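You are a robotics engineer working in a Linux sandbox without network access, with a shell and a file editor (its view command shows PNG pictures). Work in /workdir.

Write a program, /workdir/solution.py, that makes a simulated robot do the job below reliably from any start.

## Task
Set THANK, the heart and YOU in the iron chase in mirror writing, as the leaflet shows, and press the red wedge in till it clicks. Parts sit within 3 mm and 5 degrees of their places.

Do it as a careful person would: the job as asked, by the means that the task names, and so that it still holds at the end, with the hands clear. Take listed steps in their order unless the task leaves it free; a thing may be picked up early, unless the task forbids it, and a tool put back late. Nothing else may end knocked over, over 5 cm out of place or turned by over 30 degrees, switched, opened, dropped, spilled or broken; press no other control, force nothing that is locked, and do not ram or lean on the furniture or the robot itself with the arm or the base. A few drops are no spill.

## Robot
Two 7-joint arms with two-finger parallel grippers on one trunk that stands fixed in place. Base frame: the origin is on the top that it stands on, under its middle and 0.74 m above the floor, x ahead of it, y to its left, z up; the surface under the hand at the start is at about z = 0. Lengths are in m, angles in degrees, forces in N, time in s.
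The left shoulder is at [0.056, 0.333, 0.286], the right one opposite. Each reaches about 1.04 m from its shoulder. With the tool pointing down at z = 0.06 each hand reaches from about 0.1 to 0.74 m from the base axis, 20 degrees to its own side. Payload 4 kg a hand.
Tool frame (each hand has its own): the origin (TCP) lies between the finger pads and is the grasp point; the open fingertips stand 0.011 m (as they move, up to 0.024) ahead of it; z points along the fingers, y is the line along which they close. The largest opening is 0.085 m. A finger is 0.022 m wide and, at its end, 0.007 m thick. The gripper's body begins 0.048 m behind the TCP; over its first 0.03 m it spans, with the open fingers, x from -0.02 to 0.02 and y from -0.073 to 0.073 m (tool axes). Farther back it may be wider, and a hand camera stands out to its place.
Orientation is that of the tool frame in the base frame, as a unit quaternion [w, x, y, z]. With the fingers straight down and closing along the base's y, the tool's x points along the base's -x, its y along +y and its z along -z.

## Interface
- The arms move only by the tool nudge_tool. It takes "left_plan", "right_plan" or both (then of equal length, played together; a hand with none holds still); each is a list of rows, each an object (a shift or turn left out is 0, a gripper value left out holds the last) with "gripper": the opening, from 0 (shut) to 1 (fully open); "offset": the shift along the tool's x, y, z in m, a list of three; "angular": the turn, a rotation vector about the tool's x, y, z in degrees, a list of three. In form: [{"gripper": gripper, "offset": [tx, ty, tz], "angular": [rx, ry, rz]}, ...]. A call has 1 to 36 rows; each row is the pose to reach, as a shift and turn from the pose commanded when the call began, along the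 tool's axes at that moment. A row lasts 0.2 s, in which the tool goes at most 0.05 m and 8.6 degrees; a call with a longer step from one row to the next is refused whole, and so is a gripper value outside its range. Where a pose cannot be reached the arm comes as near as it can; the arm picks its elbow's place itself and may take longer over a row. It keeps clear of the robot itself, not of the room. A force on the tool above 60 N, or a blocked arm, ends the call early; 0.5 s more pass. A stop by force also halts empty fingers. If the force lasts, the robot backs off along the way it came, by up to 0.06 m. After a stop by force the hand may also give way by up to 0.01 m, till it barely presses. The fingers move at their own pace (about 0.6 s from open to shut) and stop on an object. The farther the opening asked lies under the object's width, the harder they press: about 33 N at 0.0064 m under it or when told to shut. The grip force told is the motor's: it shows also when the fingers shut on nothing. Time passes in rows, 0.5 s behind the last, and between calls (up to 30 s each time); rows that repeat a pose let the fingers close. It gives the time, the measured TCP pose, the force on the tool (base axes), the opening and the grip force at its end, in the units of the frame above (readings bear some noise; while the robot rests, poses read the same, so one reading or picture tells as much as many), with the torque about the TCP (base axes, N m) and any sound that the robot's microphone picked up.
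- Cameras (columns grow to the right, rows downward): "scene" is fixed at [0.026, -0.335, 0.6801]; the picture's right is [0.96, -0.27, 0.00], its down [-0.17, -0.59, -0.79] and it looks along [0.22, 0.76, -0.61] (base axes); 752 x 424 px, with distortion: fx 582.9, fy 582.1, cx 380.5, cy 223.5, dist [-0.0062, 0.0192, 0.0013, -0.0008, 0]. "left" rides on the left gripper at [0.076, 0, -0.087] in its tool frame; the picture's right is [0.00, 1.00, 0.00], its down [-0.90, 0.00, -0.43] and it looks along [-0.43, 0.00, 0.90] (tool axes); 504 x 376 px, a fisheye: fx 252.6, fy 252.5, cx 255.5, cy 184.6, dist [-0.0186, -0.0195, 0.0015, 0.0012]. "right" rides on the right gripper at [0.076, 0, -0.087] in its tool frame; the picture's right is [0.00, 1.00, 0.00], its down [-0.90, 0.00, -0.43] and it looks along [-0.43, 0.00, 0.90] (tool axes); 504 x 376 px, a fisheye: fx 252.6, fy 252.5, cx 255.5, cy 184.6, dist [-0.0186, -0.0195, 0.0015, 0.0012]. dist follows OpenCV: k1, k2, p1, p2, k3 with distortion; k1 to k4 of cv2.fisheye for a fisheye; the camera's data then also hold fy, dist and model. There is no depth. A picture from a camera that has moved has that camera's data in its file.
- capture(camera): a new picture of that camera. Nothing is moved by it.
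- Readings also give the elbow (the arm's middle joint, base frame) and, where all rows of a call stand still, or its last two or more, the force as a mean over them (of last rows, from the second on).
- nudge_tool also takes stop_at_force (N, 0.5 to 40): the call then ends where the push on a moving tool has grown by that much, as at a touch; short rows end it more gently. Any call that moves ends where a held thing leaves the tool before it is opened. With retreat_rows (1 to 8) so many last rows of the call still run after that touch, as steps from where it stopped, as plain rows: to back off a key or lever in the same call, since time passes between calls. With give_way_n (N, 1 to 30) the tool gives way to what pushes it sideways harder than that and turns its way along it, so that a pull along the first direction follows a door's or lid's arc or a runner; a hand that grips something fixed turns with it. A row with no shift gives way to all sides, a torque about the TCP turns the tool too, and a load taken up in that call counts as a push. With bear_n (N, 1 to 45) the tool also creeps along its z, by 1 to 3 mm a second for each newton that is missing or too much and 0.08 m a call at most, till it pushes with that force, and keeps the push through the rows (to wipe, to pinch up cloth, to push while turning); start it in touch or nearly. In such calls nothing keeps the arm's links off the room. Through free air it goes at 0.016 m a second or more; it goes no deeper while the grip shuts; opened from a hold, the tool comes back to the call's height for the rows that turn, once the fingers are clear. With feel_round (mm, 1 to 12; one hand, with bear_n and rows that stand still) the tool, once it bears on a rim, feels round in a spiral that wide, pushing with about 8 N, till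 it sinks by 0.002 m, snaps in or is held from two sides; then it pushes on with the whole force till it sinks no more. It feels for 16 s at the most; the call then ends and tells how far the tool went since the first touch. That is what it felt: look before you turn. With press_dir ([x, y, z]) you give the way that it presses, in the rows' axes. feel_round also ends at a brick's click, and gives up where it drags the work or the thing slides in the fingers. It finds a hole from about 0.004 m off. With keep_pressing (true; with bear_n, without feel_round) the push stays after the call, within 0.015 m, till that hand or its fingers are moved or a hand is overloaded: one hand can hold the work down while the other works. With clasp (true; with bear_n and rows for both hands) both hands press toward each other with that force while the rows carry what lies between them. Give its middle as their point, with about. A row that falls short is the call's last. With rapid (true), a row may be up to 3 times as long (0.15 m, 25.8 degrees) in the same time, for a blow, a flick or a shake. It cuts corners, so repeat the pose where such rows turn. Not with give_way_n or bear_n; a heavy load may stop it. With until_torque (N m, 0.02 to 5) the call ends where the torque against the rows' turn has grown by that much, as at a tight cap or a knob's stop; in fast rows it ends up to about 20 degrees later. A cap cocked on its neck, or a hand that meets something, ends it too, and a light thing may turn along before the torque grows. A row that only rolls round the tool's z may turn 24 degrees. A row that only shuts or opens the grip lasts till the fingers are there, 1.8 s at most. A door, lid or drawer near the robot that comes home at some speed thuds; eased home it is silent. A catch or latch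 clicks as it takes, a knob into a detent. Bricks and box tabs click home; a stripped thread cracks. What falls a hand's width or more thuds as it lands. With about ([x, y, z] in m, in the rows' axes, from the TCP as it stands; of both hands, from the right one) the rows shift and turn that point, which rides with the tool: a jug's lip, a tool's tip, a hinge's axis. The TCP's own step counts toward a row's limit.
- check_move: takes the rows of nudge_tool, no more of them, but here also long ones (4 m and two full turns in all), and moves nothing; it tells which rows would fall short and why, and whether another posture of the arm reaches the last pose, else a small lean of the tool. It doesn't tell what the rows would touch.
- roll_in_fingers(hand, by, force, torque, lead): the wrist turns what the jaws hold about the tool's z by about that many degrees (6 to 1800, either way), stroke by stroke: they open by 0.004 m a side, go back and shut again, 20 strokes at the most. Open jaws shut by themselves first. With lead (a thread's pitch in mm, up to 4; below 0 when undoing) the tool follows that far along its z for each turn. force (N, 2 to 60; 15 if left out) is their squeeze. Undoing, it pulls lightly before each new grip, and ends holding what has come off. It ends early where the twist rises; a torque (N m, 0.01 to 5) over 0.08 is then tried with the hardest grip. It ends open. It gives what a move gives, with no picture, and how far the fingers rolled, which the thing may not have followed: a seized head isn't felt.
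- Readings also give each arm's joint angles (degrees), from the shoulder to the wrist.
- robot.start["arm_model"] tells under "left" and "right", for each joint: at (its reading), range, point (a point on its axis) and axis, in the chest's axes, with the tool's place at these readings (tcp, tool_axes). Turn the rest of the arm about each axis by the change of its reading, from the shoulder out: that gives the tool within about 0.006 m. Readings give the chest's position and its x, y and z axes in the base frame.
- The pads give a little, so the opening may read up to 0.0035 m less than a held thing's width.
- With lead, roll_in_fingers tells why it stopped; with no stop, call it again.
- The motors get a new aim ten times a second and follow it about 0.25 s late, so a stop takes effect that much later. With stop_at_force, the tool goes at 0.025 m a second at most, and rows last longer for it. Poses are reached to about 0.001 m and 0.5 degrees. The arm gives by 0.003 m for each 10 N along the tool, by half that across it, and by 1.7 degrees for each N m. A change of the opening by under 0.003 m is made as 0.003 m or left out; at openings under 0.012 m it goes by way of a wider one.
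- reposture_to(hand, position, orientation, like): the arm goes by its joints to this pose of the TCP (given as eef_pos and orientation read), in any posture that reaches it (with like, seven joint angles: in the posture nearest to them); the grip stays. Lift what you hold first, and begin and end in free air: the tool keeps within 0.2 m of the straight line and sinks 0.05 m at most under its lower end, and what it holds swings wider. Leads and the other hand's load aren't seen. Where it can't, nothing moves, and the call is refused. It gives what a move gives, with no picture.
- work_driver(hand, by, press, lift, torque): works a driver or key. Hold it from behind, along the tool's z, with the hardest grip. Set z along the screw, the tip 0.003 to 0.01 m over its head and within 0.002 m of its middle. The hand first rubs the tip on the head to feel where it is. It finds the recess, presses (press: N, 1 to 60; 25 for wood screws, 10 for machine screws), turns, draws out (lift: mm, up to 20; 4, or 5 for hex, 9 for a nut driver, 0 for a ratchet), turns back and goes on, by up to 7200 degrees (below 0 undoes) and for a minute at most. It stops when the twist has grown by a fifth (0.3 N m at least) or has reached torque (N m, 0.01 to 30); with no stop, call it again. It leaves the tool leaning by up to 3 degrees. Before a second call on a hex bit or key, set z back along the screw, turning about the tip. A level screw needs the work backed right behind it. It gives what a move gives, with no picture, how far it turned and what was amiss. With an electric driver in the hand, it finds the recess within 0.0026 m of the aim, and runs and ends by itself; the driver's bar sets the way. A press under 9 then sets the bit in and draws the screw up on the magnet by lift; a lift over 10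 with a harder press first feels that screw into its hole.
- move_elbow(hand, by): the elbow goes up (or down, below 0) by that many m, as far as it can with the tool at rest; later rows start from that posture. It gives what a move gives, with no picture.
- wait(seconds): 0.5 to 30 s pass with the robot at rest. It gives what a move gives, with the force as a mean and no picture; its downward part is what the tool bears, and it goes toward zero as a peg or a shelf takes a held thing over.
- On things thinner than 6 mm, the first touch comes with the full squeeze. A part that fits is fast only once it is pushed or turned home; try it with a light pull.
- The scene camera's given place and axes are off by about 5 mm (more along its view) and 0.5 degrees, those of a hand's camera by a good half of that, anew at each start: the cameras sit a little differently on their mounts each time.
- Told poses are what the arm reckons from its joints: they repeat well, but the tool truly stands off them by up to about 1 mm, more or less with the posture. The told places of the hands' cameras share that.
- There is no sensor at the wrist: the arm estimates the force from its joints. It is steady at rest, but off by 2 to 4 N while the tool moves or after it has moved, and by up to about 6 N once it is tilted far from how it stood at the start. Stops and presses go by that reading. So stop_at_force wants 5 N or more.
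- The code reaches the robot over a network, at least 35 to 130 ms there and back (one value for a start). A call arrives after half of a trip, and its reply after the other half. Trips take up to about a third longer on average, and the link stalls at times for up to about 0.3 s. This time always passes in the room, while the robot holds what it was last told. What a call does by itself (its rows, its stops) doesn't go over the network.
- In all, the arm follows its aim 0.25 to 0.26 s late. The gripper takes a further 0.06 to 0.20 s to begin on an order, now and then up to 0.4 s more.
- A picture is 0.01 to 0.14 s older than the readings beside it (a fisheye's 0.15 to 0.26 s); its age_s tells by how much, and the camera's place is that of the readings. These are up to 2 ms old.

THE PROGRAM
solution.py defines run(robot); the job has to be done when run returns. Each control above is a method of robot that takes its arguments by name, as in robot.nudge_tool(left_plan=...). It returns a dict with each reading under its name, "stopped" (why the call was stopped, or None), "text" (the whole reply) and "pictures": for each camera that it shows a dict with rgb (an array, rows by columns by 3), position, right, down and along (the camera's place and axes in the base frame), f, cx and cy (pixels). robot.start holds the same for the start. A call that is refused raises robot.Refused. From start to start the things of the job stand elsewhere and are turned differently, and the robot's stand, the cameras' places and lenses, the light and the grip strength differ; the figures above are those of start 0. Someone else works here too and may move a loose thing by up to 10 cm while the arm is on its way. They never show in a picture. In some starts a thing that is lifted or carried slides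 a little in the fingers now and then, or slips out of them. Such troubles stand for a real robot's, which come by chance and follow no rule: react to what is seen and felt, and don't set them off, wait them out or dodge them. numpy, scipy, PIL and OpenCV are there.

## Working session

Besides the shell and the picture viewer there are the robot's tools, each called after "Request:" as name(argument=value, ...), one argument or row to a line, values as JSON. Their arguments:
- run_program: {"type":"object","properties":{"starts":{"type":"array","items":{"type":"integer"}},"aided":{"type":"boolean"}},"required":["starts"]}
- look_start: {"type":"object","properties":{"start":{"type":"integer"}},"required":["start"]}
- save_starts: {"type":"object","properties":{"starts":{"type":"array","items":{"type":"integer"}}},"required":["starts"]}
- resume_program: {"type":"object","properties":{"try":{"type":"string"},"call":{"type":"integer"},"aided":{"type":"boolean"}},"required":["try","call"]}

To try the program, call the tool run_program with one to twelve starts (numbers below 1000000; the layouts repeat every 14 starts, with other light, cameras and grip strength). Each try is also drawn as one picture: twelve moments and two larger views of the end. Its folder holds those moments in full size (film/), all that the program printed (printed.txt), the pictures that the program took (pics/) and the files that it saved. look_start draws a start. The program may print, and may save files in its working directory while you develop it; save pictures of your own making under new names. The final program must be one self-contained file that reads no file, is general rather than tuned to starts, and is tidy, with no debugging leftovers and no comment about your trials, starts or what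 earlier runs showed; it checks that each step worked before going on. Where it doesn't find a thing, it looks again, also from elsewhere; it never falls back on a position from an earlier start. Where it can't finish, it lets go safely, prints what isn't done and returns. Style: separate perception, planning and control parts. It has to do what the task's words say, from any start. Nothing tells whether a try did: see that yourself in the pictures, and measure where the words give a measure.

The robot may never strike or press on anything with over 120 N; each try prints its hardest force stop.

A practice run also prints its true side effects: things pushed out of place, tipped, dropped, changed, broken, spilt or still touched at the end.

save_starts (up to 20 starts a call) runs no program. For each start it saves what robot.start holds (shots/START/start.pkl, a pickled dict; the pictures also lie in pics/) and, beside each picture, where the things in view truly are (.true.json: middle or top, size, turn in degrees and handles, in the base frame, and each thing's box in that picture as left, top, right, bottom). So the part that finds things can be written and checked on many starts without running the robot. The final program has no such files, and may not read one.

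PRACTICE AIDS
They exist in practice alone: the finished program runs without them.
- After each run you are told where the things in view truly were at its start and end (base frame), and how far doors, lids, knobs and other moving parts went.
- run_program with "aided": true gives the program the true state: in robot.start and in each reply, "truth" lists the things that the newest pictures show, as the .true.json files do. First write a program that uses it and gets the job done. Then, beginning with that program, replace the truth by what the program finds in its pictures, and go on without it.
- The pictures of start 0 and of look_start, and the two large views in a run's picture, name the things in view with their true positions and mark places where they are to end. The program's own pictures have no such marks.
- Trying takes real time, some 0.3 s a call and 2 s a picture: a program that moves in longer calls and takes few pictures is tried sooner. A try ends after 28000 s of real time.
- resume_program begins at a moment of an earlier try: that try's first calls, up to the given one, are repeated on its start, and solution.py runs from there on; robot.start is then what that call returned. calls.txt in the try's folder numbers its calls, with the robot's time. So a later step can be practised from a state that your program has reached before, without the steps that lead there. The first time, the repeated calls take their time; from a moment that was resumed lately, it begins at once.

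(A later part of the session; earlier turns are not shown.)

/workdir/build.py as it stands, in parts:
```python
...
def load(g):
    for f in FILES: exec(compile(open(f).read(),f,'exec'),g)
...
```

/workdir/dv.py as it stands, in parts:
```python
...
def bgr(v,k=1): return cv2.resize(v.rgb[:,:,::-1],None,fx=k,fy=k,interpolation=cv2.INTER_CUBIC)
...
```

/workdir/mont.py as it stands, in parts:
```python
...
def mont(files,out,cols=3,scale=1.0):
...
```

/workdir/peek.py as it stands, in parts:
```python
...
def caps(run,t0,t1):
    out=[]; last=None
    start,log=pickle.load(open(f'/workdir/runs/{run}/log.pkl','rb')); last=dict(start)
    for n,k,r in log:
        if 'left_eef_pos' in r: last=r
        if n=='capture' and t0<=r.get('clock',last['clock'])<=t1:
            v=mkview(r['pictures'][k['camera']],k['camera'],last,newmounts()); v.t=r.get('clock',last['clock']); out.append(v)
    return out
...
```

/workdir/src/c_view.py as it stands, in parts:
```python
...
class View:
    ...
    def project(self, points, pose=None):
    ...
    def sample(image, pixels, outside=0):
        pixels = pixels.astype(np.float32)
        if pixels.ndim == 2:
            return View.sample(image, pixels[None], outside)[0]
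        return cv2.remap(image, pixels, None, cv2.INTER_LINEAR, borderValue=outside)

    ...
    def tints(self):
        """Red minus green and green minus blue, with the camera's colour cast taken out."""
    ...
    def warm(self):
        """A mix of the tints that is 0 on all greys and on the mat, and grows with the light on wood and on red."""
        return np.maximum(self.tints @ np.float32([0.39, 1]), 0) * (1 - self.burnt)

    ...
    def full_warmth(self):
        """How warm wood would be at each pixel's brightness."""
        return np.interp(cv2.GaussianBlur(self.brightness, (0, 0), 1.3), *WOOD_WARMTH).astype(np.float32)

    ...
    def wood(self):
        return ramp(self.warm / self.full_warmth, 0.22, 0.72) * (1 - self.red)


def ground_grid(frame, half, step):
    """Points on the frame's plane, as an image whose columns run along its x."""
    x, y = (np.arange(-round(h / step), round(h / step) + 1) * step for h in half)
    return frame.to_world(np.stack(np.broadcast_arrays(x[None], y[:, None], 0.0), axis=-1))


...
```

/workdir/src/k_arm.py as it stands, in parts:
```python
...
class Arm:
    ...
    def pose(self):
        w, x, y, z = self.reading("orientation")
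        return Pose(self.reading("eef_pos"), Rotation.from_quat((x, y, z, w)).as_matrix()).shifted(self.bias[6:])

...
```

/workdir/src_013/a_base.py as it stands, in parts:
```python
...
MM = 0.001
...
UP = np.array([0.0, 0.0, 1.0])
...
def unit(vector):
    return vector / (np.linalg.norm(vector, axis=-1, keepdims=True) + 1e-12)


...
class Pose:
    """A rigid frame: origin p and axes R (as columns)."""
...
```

```bash
cd /workdir && echo 47; awk '$1>=405 && $1<=730' runs/014_start47/log.txt | cut -c1-170
```

```text
47
407 confirm: Y d[-0.9, -0.8, 0.0] r[-0.0, 0.0, -0.3] miss0.04 vis0.93
407 identify: Y[255.0, 339.0, 26.0] up[-0.0, 0.0, 1.0] y-90 L14 n1 miss0.04 rival T 1.63
407 action: --- O pieces w?ST?O?ETHANKhY
416 confirm: O d[-0.6, -0.5, 0.0] r[0.0, 0.0, 1.3] miss0.12 vis0.94
416 identify: O[170.0, 477.0, 20.0] up[0.0, 0.0, 1.0] y23 L9 n4 miss0.09 rival U 1.67
416 action: --- O pieces w?ST?OETHANKhY
421 step: O[170.0, 477.0, 20.0] up[0.0, 0.0, 1.0] y23 L9 left w28 tilt 15>15 to O[185.0, 120.0, 20.0] up[0.0, 0.0, 1.0] y-120 L9
422 confirm: O d[-0.1, 0.3, 0.0] r[0.0, 0.0, 0.5] miss0.13 vis0.95
422 identify: O[170.0, 478.0, 20.0] up[0.0, 0.0, 1.0] y23 L9 n4 miss0.10 rival U 1.57
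428 picked: O err[0.1, 0.5, 0.3] short0.6 w28.0
431 stopped: left [41.8, 327.6, 0.4] F[-0.1, 0.2, -0.1] stopped in row 4 (left hand): the held thing left the tool; the commanded pose is now the measured one
431 action: --- O pieces w?ST?ETHANKhY
439 gone: T[254.0, 202.0, 25.0] up[0.0, -0.0, 1.0] y-89 L14 [0.2]
439 confirm: wedge d[0.0, -0.4, 0.0] r[0.0, 0.0, -1.3] miss0.01 vis1.00
439 identify: wedge[170.0, 239.0, 19.0] up[0.0, 0.0, 1.0] y71 L9 n4 miss0.03 rival wedge 1.43
439 action: --- T pieces wST?EHANKhY
442 confirm: T d[0.0, -0.0, -0.2] r[-1.6, 0.0, 0.0] miss0.04 vis1.00
442 identify: T[129.0, 197.0, 10.0] up[1.0, 0.0, 0.0] y0 L0 n4 miss0.05 rival T 0.98
442 action: --- T pieces wST?EHANKhY
442 step: T[129.0, 197.0, 10.0] up[1.0, 0.0, 0.0] y0 L0 right w28 tilt 15>15 to T[185.0, 120.0, 19.0] up[1.0, 0.0, 0.0] y0 L9
447 confirm: T d[0.0, -0.3, -0.1] r[-0.9, 0.0, 0.0] miss0.05 vis1.00
447 identify: T[129.0, 197.0, 10.0] up[1.0, 0.0, 0.0] y0 L0 n4 miss0.05 rival T 0.98
454 picked: T err[0.8, -0.4, -0.2] short1.0 w28.0
460 identify: U[256.0, 208.0, 26.0] up[0.0, 0.0, 1.0] y86 L14 n1 miss0.12 rival O 1.36
460 hold: T d[0.8, -0.0, -2.2] r[-0.0, -4.4, 0.0] cost 23/53
465 stopped: right [-0.2, 0.4, 4.3] F[-1.0, 2.4, 1.2] stopped in row 10 (right hand): the force on the tool changed by as much as was asked; the commanded pose now 
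465 touch: err[-0.2, 0.4, 1.3] a0.5 F[-1.0, 2.4, 1.2] [] 
468 confirm: T d[0.0, -0.5, 0.5] r[1.5, 0.0, 0.0] miss0.03 vis0.98
468 identify: A[184.0, 120.0, 20.0] up[-1.0, 0.0, 0.0] y0 L9 n1 miss0.02 rival K 1.14
468 action: --- T pieces wSEHANKhYUA?
476 confirm: A d[0.0, -0.2, 4.7] r[2.4, 0.0, 0.0] miss0.16 vis0.95
476 identify: T[185.0, 122.0, 19.0] up[-1.0, 0.0, 0.0] y0 L9 n2 miss0.02 rival T 1.05
476 action: --- T pieces wSEHANKhYUT?
483 confirm: T d[0.0, -0.1, -0.0] r[-0.2, 0.0, 0.0] miss0.05 vis0.93
483 identify: T[185.0, 122.0, 19.0] up[-1.0, 0.0, 0.0] y0 L9 n3 miss0.03 rival T 1.07
483 action: --- T pieces wSEHANKhYUT?
483 step: T[185.0, 122.0, 19.0] up[-1.0, 0.0, 0.0] y0 L9 right w28 tilt 45>45 to T[290.0, 480.0, 20.0] up[0.0, 0.0, 1.0] y90 L9
488 identify: heart[276.0, -83.0, 40.0] up[0.3, -0.4, 0.9] y-135 LNone n1 miss0.15 rival heart 1.00
488 identify: heart[252.0, -179.0, 14.0] up[0.0, -1.0, 0.0] y-149 L0 n1 miss0.59 rival heart 1.01
488 identify: T[255.0, 202.0, 26.0] up[0.0, 0.0, 1.0] y-92 L14 n1 miss0.02 rival Y 1.25
488 confirm: T d[0.0, 0.2, -1.3] r[2.1, 0.0, 0.0] miss0.12 vis0.90
488 identify: U[186.0, 122.0, 19.0] up[1.0, 0.0, 0.0] y0 L9 n4 miss0.04 rival O 1.01
488 action: --- O pieces wSEHANKhYU?T
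488 step: U[186.0, 122.0, 19.0] up[1.0, 0.0, 0.0] y0 L9 right w28 tilt 45>45 to U[185.0, 120.0, 20.0] up[0.0, 0.0, 1.0] y-60 L9
494 identify: heart[276.0, -87.0, 38.0] up[0.4, 0.3, 0.9] y132 LNone n1 miss0.11 rival heart 1.00
494 identify: heart[252.0, -181.0, 14.0] up[0.0, 1.0, 0.0] y27 L0 n1 miss0.59 rival heart 1.01
494 confirm: U d[0.0, -0.2, 1.0] r[0.1, 0.0, 0.0] miss0.08 vis0.90
494 identify: U[186.0, 122.0, 19.0] up[1.0, 0.0, 0.0] y0 L9 n4 miss0.04 rival O 1.04
502 picked: U err[0.8, 0.4, -0.3] short0.8 w28.0
508 hold: U d[-3.4, -0.0, 0.6] r[-0.0, 7.0, -0.0] cost 34/131
512 stopped: right [0.7, -0.2, 6.1] F[-0.6, 3.0, -0.1] stopped in row 10 (right hand): the force on the tool changed by as much as was asked; the commanded pose now 
512 touch: err[0.7, -0.2, 3.1] a0.3 F[-0.6, 3.0, -0.1] [] 
516 confirm: U d[0.8, -0.9, -0.0] r[-0.0, 0.0, -0.4] miss0.06 vis1.00
516 identify: U[186.0, 119.0, 20.0] up[0.0, 0.0, 1.0] y-60 L9 n1 miss0.06 rival O 3.89
516 action: --- O pieces wSEHANKhYTU
519 identify: heart[208.0, 473.0, 23.0] up[0.0, -1.0, 0.0] y-74 L9 n1 miss0.02 rival heart 1.45
519 action: --- O pieces wSEHANKhYTUh?
529 gone: heart[208.0, 473.0, 23.0] up[0.0, -1.0, 0.0] y-74 L9 [0.16]
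529 identify: heart[212.0, 474.0, 20.0] up[0.0, 0.0, -1.0] y-162 L9 n1 miss0.14 rival heart 1.00
529 action: --- O pieces wSEHANKhYTUh?
531 gone: heart[212.0, 474.0, 20.0] up[0.0, 0.0, -1.0] y-162 L9 [0.16]
531 identify: A[213.0, 474.0, 20.0] up[0.0, 0.0, -1.0] y18 L9 n1 miss0.14 rival A 1.00
531 action: --- O pieces wSEHANKhYTUA?
533 confirm: A d[-0.2, -0.5, 0.0] r[0.0, 0.0, 2.9] miss0.15 vis0.93
533 identify: A[213.0, 474.0, 20.0] up[0.0, 0.0, -1.0] y18 L9 n2 miss0.14 rival O 1.14
533 action: --- O pieces wSEHANKhYTUA?
533 action: --- O pieces wSEHANKhYTUA?
537 confirm: A d[-3.7, 2.5, 0.0] r[0.0, 0.0, 0.8] miss0.05 vis0.91
537 identify: O[209.0, 473.0, 19.0] up[1.0, 0.0, 0.0] y0 L9 n3 miss0.14 rival O 1.07
537 action: --- O pieces wSEHANKhYTUO?
541 step: O[209.0, 473.0, 19.0] up[1.0, 0.0, 0.0] y0 L9 left w28 tilt 15>15 to O[290.0, 480.0, 19.0] up[1.0, 0.0, 0.0] y0 L9
544 gone: O[209.0, 473.0, 19.0] up[1.0, 0.0, 0.0] y0 L9 [0.17]
544 identify: A[212.0, 474.0, 20.0] up[0.0, 0.0, -1.0] y19 L9 n1 miss0.17 rival A 1.00
544 action: --- O pieces wSEHANKhYTUA?
547 confirm: A d[0.8, 0.0, 0.0] r[0.0, 0.0, 0.8] miss0.17 vis0.93
547 identify: A[212.0, 474.0, 20.0] up[0.0, 0.0, -1.0] y18 L9 n2 miss0.18 rival heart 0.97
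547 action: --- O pieces wSEHANKhYTUA?
547 action: --- O pieces wSEHANKhYTUA?
547 step: A[212.0, 474.0, 20.0] up[0.0, 0.0, -1.0] y18 L9 left w28 tilt 15>15 to A[336.0, 585.0, 20.0] up[0.0, 0.0, -1.0] y0 L9
551 gone: A[212.0, 474.0, 20.0] up[0.0, 0.0, -1.0] y18 L9 [0.17]
551 identify: heart[211.0, 474.0, 20.0] up[0.0, 0.0, -1.0] y-162 L9 n1 miss0.22 rival heart 1.00
551 action: --- O pieces wSEHANKhYTUh?
554 confirm: heart d[-1.2, -0.3, 0.0] r[0.0, 0.0, 0.7] miss0.16 vis0.94
554 identify: heart[212.0, 474.0, 20.0] up[0.0, 0.0, -1.0] y-163 L9 n2 miss0.20 rival A 1.00
554 action: --- O pieces wSEHANKhYTUh?
554 action: --- O pieces wSEHANKhYTUh?
554 step: heart[212.0, 474.0, 20.0] up[0.0, 0.0, -1.0] y-163 L9 left w28 tilt 15>15 to heart[200.0, 480.0, 20.0] up[0.0, 0.0, -1.0] y-150 L9
558 gone: heart[212.0, 474.0, 20.0] up[0.0, 0.0, -1.0] y-163 L9 [0.17]
558 identify: heart[211.0, 474.0, 20.0] up[0.0, 0.0, -1.0] y17 L9 n1 miss0.19 rival heart 1.00
558 action: --- O pieces wSEHANKhYTUh?
560 confirm: heart d[1.2, 0.2, 0.0] r[0.0, 0.0, -0.1] miss0.13 vis0.94
560 identify: heart[211.0, 474.0, 20.0] up[0.0, 0.0, -1.0] y17 L9 n2 miss0.16 rival heart 1.00
560 action: --- O pieces wSEHANKhYTUh?
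560 action: --- O pieces wSEHANKhYTUh?
565 confirm: heart d[-3.9, -0.8, 0.0] r[0.0, 0.0, 4.0] miss0.11 vis0.95
565 identify: O[209.0, 473.0, 19.0] up[-1.0, 0.0, 0.0] y0 L9 n3 miss0.16 rival O 1.06
565 action: --- O pieces wSEHANKhYTUO?
565 step: O[209.0, 473.0, 19.0] up[-1.0, 0.0, 0.0] y0 L9 left w28 tilt 15>15 to O[290.0, 480.0, 19.0] up[-1.0, 0.0, 0.0] y0 L9
571 gone: O[209.0, 473.0, 19.0] up[-1.0, 0.0, 0.0] y0 L9 [0.17]
571 identify: A[211.0, 474.0, 20.0] up[0.0, 0.0, -1.0] y-163 L9 n1 miss0.17 rival A 1.00
571 action: --- O pieces wSEHANKhYTUA?
574 confirm: A d[-1.5, -0.3, 0.0] r[0.0, 0.0, 0.3] miss0.17 vis0.94
574 identify: A[212.0, 474.0, 20.0] up[0.0, 0.0, -1.0] y-162 L9 n2 miss0.17 rival heart 0.99
574 action: --- O pieces wSEHANKhYTUA?
574 action: --- O pieces wSEHANKhYTUA?
579 confirm: A d[3.9, 1.6, 0.0] r[0.0, 0.0, 3.5] miss0.04 vis0.95
579 identify: O[209.0, 473.0, 19.0] up[-1.0, 0.0, 0.0] y0 L9 n3 miss0.15 rival O 1.07
579 action: --- O pieces wSEHANKhYTUO?
579 step: O[209.0, 473.0, 19.0] up[-1.0, 0.0, 0.0] y0 L9 left w28 tilt 15>15 to O[290.0, 480.0, 19.0] up[-1.0, 0.0, 0.0] y0 L9
585 confirm: O d[0.0, 0.3, 0.9] r[0.7, 0.0, 0.0] miss0.25 vis0.93
585 identify: O[209.0, 473.0, 19.0] up[-1.0, 0.0, 0.0] y0 L9 n4 miss0.18 rival K 0.93
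592 picked: O err[0.2, -0.0, 0.1] short0.3 w28.0
597 hold: O d[-1.0, -0.0, -0.9] r[0.0, -5.1, -0.0] cost 42/64
601 stopped: left [-0.1, 0.3, 2.9] F[-0.8, -1.0, 1.9] stopped in row 10 (left hand): the force on the tool changed by as much as was asked; the commanded pose now l
601 touch: err[-0.1, 0.3, -0.1] a0.1 F[-0.8, -1.0, 1.9] [] 
604 confirm: O d[-0.0, -0.4, -1.4] r[-2.3, 0.0, 0.0] miss0.03 vis0.93
604 identify: O[289.0, 481.0, 19.0] up[-1.0, -0.0, -0.0] y169 L9 n1 miss0.04 rival Y 1.22
604 action: --- O pieces wSEHANKhYTUO
611 step: O[289.0, 481.0, 19.0] up[-1.0, 0.0, 0.0] y-11 L9 right w28 tilt 45>45 to O[260.0, 60.0, 20.0] up[0.0, 0.0, 1.0] y-120 L9
618 confirm: O d[0.0, 0.1, -0.0] r[-0.5, 0.0, 0.0] miss0.02 vis0.94
618 identify: O[290.0, 481.0, 19.0] up[-1.0, -0.0, -0.0] y170 L9 n2 miss0.03 rival U 0.99
624 picked: O err[0.3, -0.5, 0.2] short0.6 w28.0
625 stopped: right [0.2, -1.0, 0.5] F[-0.6, 2.0, 2.0] stopped in row 2 (right hand): the held thing left the tool; the commanded pose is now the measured one
625 action: --- O pieces wSEHANKhYTU
626 stopped: right [-72.1, 745.7, -149.9] F[-0.3, 2.6, -0.6] stopped in row 1 (right hand): the held thing left the tool; the commanded pose is now the measured one
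626 action: --- O pieces wSEHANKhYTU
638 identify: heart[321.0, 440.0, 22.0] up[1.0, 0.0, 0.0] y0 L9 n1 miss0.02 rival heart 1.27
638 action: --- O pieces wSEHANKhYTUh?
645 confirm: heart d[0.0, -0.1, 7.6] r[-4.5, 0.0, 0.0] miss0.05 vis0.93
645 identify: O[320.0, 441.0, 19.0] up[-1.0, 0.0, 0.0] y0 L9 n1 miss0.03 rival K 1.02
645 action: --- O pieces wSEHANKhYTUO?
647 confirm: O d[0.0, 0.3, -0.3] r[1.2, 0.0, 0.0] miss0.04 vis0.93
647 identify: O[320.0, 441.0, 19.0] up[-1.0, 0.0, 0.0] y0 L9 n2 miss0.04 rival K 0.94
647 action: --- O pieces wSEHANKhYTUO?
647 step: O[320.0, 441.0, 19.0] up[-1.0, 0.0, 0.0] y0 L9 left w28 tilt 0>0 to O[290.0, 480.0, 19.0] up[-1.0, 0.0, 0.0] y0 L9
657 confirm: O d[0.0, 0.0, -0.2] r[-1.6, 0.0, 0.0] miss0.02 vis0.95
657 identify: O[321.0, 441.0, 19.0] up[-1.0, 0.0, 0.0] y0 L9 n3 miss0.03 rival U 1.05
664 picked: O err[0.3, -0.1, 0.3] short1.1 w28.0
670 hold: O d[-1.0, 0.0, 1.4] r[0.0, 6.7, 0.0] cost 66/113
674 stopped: left [0.1, -0.6, 3.2] F[0.8, -1.7, 1.3] stopped in row 10 (left hand): the force on the tool changed by as much as was asked; the commanded pose now l
674 touch: err[0.1, -0.6, 0.2] a0.3 F[0.8, -1.7, 1.3] [] 
677 confirm: O d[0.0, -0.5, 2.0] r[0.4, 0.0, -0.0] miss0.02 vis0.95
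677 identify: O[290.0, 477.0, 19.0] up[-1.0, 0.0, -0.0] y71 L9 n1 miss0.02 rival O 1.12
677 action: --- O pieces wSEHANKhYTUO?
684 confirm: O d[0.0, 0.6, -0.3] r[0.5, -0.0, 0.0] miss0.05 vis0.91
684 identify: O[290.0, 478.0, 19.0] up[-1.0, -0.0, 0.0] y-109 L9 n2 miss0.04 rival U 1.06
684 action: --- O pieces wSEHANKhYTUO?
693 step: O[290.0, 478.0, 19.0] up[-1.0, -0.0, 0.0] y-109 L9 right w28 tilt 45>45 to O[260.0, 60.0, 20.0] up[0.0, 0.0, 1.0] y-120 L9
700 confirm: O d[-0.0, -0.4, -1.4] r[-1.0, -0.0, 0.0] miss0.04 vis0.98
700 identify: O[290.0, 478.0, 19.0] up[-1.0, 0.0, -0.0] y71 L9 n3 miss0.04 rival K 1.05
706 picked: O err[0.2, 0.1, 0.0] short0.3 w28.0
712 identify: heart[288.0, -175.0, 14.0] up[0.0, 1.0, 0.0] y30 L0 n1 miss0.59 rival heart 1.00
712 hold: O d[-0.1, 0.0, -0.8] r[0.0, 0.1, -0.0] cost 76/84
716 stopped: right [-0.3, -0.4, 4.0] F[-1.9, -0.3, 1.1] stopped in row 10 (right hand): the force on the tool changed by as much as was asked; the commanded pose now 
716 touch: err[-0.3, -0.4, 1.0] a0.1 F[-1.9, -0.3, 1.1] [] 
720 identify: heart[287.0, -180.0, 14.0] up[0.0, 1.0, 0.0] y25 L0 n1 miss0.58 rival heart 1.01
720 confirm: O d[1.1, -0.6, -0.0] r[0.0, -0.0, 0.5] miss0.06 vis0.90
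720 identify: O[259.0, 59.0, 20.0] up[-0.0, 0.0, 1.0] y-118 L9 n1 miss0.06 rival U 1.03
720 action: --- O pieces wSEHANKhYTUO?
```

```bash
cd /workdir && export OMP_NUM_THREADS=1 && python3 peek.py 014_start51,155,175,261,105,20 014_start47,436,443,254,202,25 014_start47,518,552,209,473,19 014_start47,486,495,276,-83,20 && python3 - <<'EOF'
import pickle
start,log=pickle.load(open('/workdir/runs/014_start51/log.pkl','rb'))
for n,k,r in log[76:88]:
    if n=='check_move' or 143<r.get('clock',0)<144.5: print(n,r['text'][:700],'\n')
EOF
```

```text
check_move every row is in reach 

check_move every row is in reach 

nudge_tool clock: 143.4
left_eef_pos: [0.2121, 0.6561, 0.2701]
left_orientation: [0.0, 0.843, 0.538, 0.001]
left_ft_force: [1.4, -0.3, -0.3]
left_ft_torque: [0.04, 0.34, -0.05]
left_gripper_width: 0.0851
left_grasp_force: 0.1
left_joint angles: [-31.6, 10.5, 40.2, 104.3, -7.4, 67.8, 9.1]
left_elbow: [0.1249, 0.3779, 0.699]
right_eef_pos: [0.1411, 0.3461, 0.0474]
right_orientation: [-0.024, 0.963, -0.081, -0.257]
right_ft_force: [2.2, 1.7, 1.1]
right_ft_torque: [-0.3, 0.19, 0.11]
right_gripper_width: 0.0281
right_grasp_force: 25.6
right_joint angles: [74.1, 70.2, 13.0, 41.2, -42.4, 79.5, -66.5]
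right_elbow: [0.1739, 0.05, 0.427]
right hand out of reach, approached as far as the arm can: row 2 (row 2: th 

nudge_tool clock: 144.2
left_eef_pos: [0.2121, 0.6561, 0.2701]
left_orientation: [0.0, 0.843, 0.538, 0.001]
left_ft_force: [1.4, -0.2, -0.3]
left_ft_torque: [0.05, 0.36, -0.06]
left_gripper_width: 0.0851
left_grasp_force: 0.1
left_joint angles: [-31.6, 10.5, 40.2, 104.3, -7.4, 67.8, 9.1]
left_elbow: [0.1249, 0.3779, 0.699]
right_eef_pos: [0.1412, 0.3462, 0.0473]
right_orientation: [-0.024, 0.963, -0.081, -0.257]
right_ft_force: [2.2, 1.6, 1.0]
right_ft_torque: [-0.29, 0.18, 0.1]
right_gripper_width: 0.0281
right_grasp_force: 26.8
right_joint angles: [74.0, 70.2, 13.0, 41.2, -42.5, 79.5, -66.5]
right_elbow: [0.1739, 0.05, 0.427]
right hand out of reach, approached as far as the arm can: row 1 (row 1: th 

check_move every row is in reach 
```

View /workdir/v/peek.png

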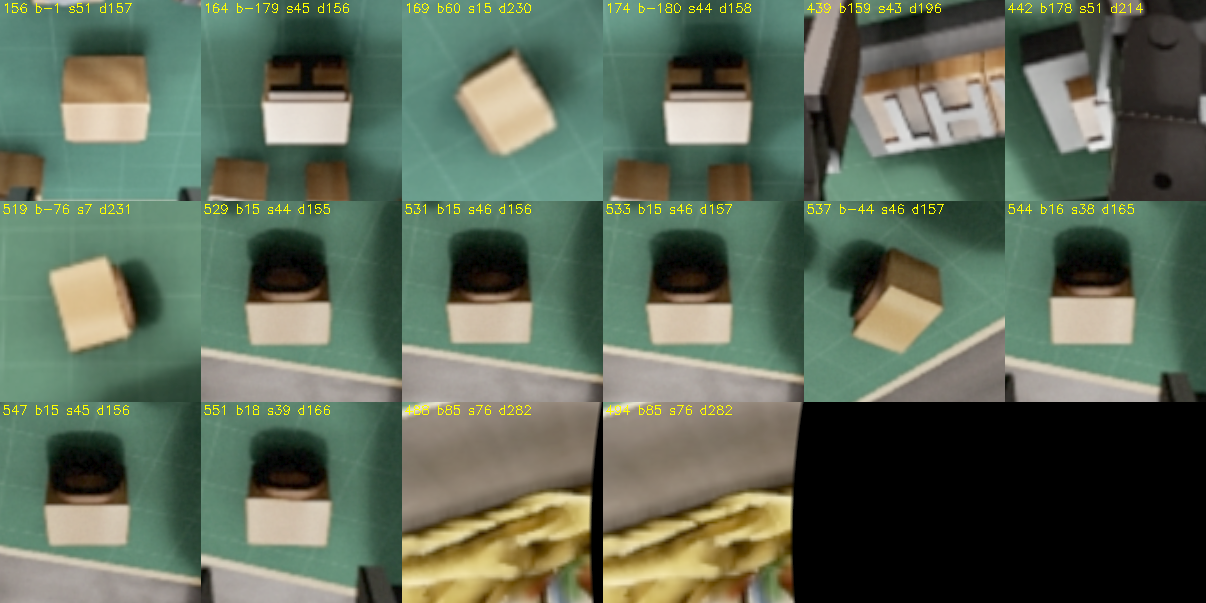

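```bash
cd /workdir && export OMP_NUM_THREADS=1 && cat > t.py <<'EOF'
from peek import *
def maps(v,p,half=0.035,n=150):
    along=unit(p-v.pose.p); right=unit(np.cross(v.pose.R[:,1],along)); R=np.stack([right,np.cross(along,right),along],1)
    px=v.project(ground_grid(Pose(p,R),(half,half),2*half/n))
    g=lambda im:np.uint8(np.dstack([np.clip(v.sample(im,px),0,1)*255]*3))
    return [v.sample(v.rgb,px)[:,:,::-1].copy(),g(v.wood),g(v.warm/60),g(v.burnt),g(v.green)]
ims=[]
for run,t,p in (('014_start51',164,(261,105,20)),('014_start47',439,(254,202,25)),('014_start47',529,(209,473,19)),('014_start47',537,(209,473,19))):
    v=caps(run,t-1,t+1)[0]; p=np.array(p)*MM; ims+=maps(v,p)+[cv2.resize(bgr(v),(151,151))]
    for dz in (10,):
        px=v.project(p+UP*dz*MM).astype(int); print(run,t,v.rgb[px[1],px[0]],v.tints[px[1],px[0]],v.warm[px[1],px[0]],v.full_warmth[px[1],px[0]],v.wood[px[1],px[0]])
mont(ims,'v/t.png',6)
import pickle
start,log=pickle.load(open('/workdir/runs/014_start51/log.pkl','rb'))
for n,k,r in log[76:88]:
    if n!='check_move' and 143<r.get('clock',0)<144.5: print(n,r['text'][660:1100],'\n')
EOF
python3 t.py
```

```text
014_start51 164 [222 212 199] [6.04 9.79] 6.543307 39.026264 0.0
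014_start47 439 [186 186 183] [-15.27  -9.21] 0.0 57.69451 0.0
014_start47 529 [191 171 145] [ 6.5  17.11] 19.639965 55.698215 0.2652278
014_start47 537 [178 144  86] [20.18 51.51] 59.38294 62.069687 1.0
nudge_tool  as far as the arm can: row 2 (row 2: the arm would meet the robot's body; short by 0.038 m and 0.0 degrees)
right joints allow a turn about the tool's z of: [0.0, -40.0]
chest position: [0.0, 0.0001, 0.2858]
chest axes: [[1.0, 0.0, 0.0], [0.0, 1.0, 0.0], [0.0, 0.0, 1.0]] 

nudge_tool  as far as the arm can: row 1 (row 1: the arm would meet the robot's body; short by 0.012 m and 0.0 degrees)
right joints allow a turn about the tool's z of: [0.0, -40.0]
chest position: [0.0, 0.0001, 0.2858]
chest axes: [[1.0, 0.0, 0.0], [0.0, 1.0, 0.0], [0.0, 0.0, 1.0]] 
```

View /workdir/v/t.png

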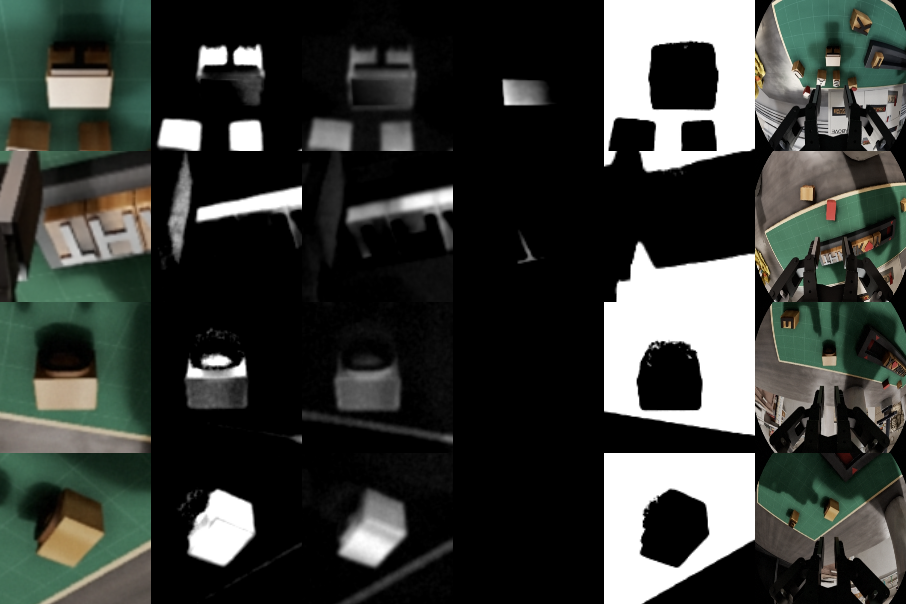

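```bash
cd /workdir && export OMP_NUM_THREADS=1 && cat > holds.py <<'EOF'
# holds.py run:t,t,.. : crops of what is in the fingers
from peek import *
ims=[]
for spec in sys.argv[1:]:
    run,ts=spec.split(':'); V=caps(run,0,1e9)
    for t in map(float,ts.split(',')):
        v=min(V,key=lambda v:abs(v.t-t)); im=np.uint8(255*(cv2.resize(v.rgb[150:290,186:326,::-1],None,fx=1.45,fy=1.45,interpolation=cv2.INTER_CUBIC)/255.)**0.7)
        cv2.putText(im,f"{run[-2:]} {v.t:.0f}",(2,12),0,0.45,(0,255,255),1); ims.append(im)
mont(ims,'v/t.png',6)
EOF
python3 holds.py 014_start49:110,114,132,320,679,684,704,785,789 014_start47:193,203,230,266,460,508 014_start43:204,473,484 014_start42:203,459,660 014_start45:134,380,179
```

```text
(no output)
```

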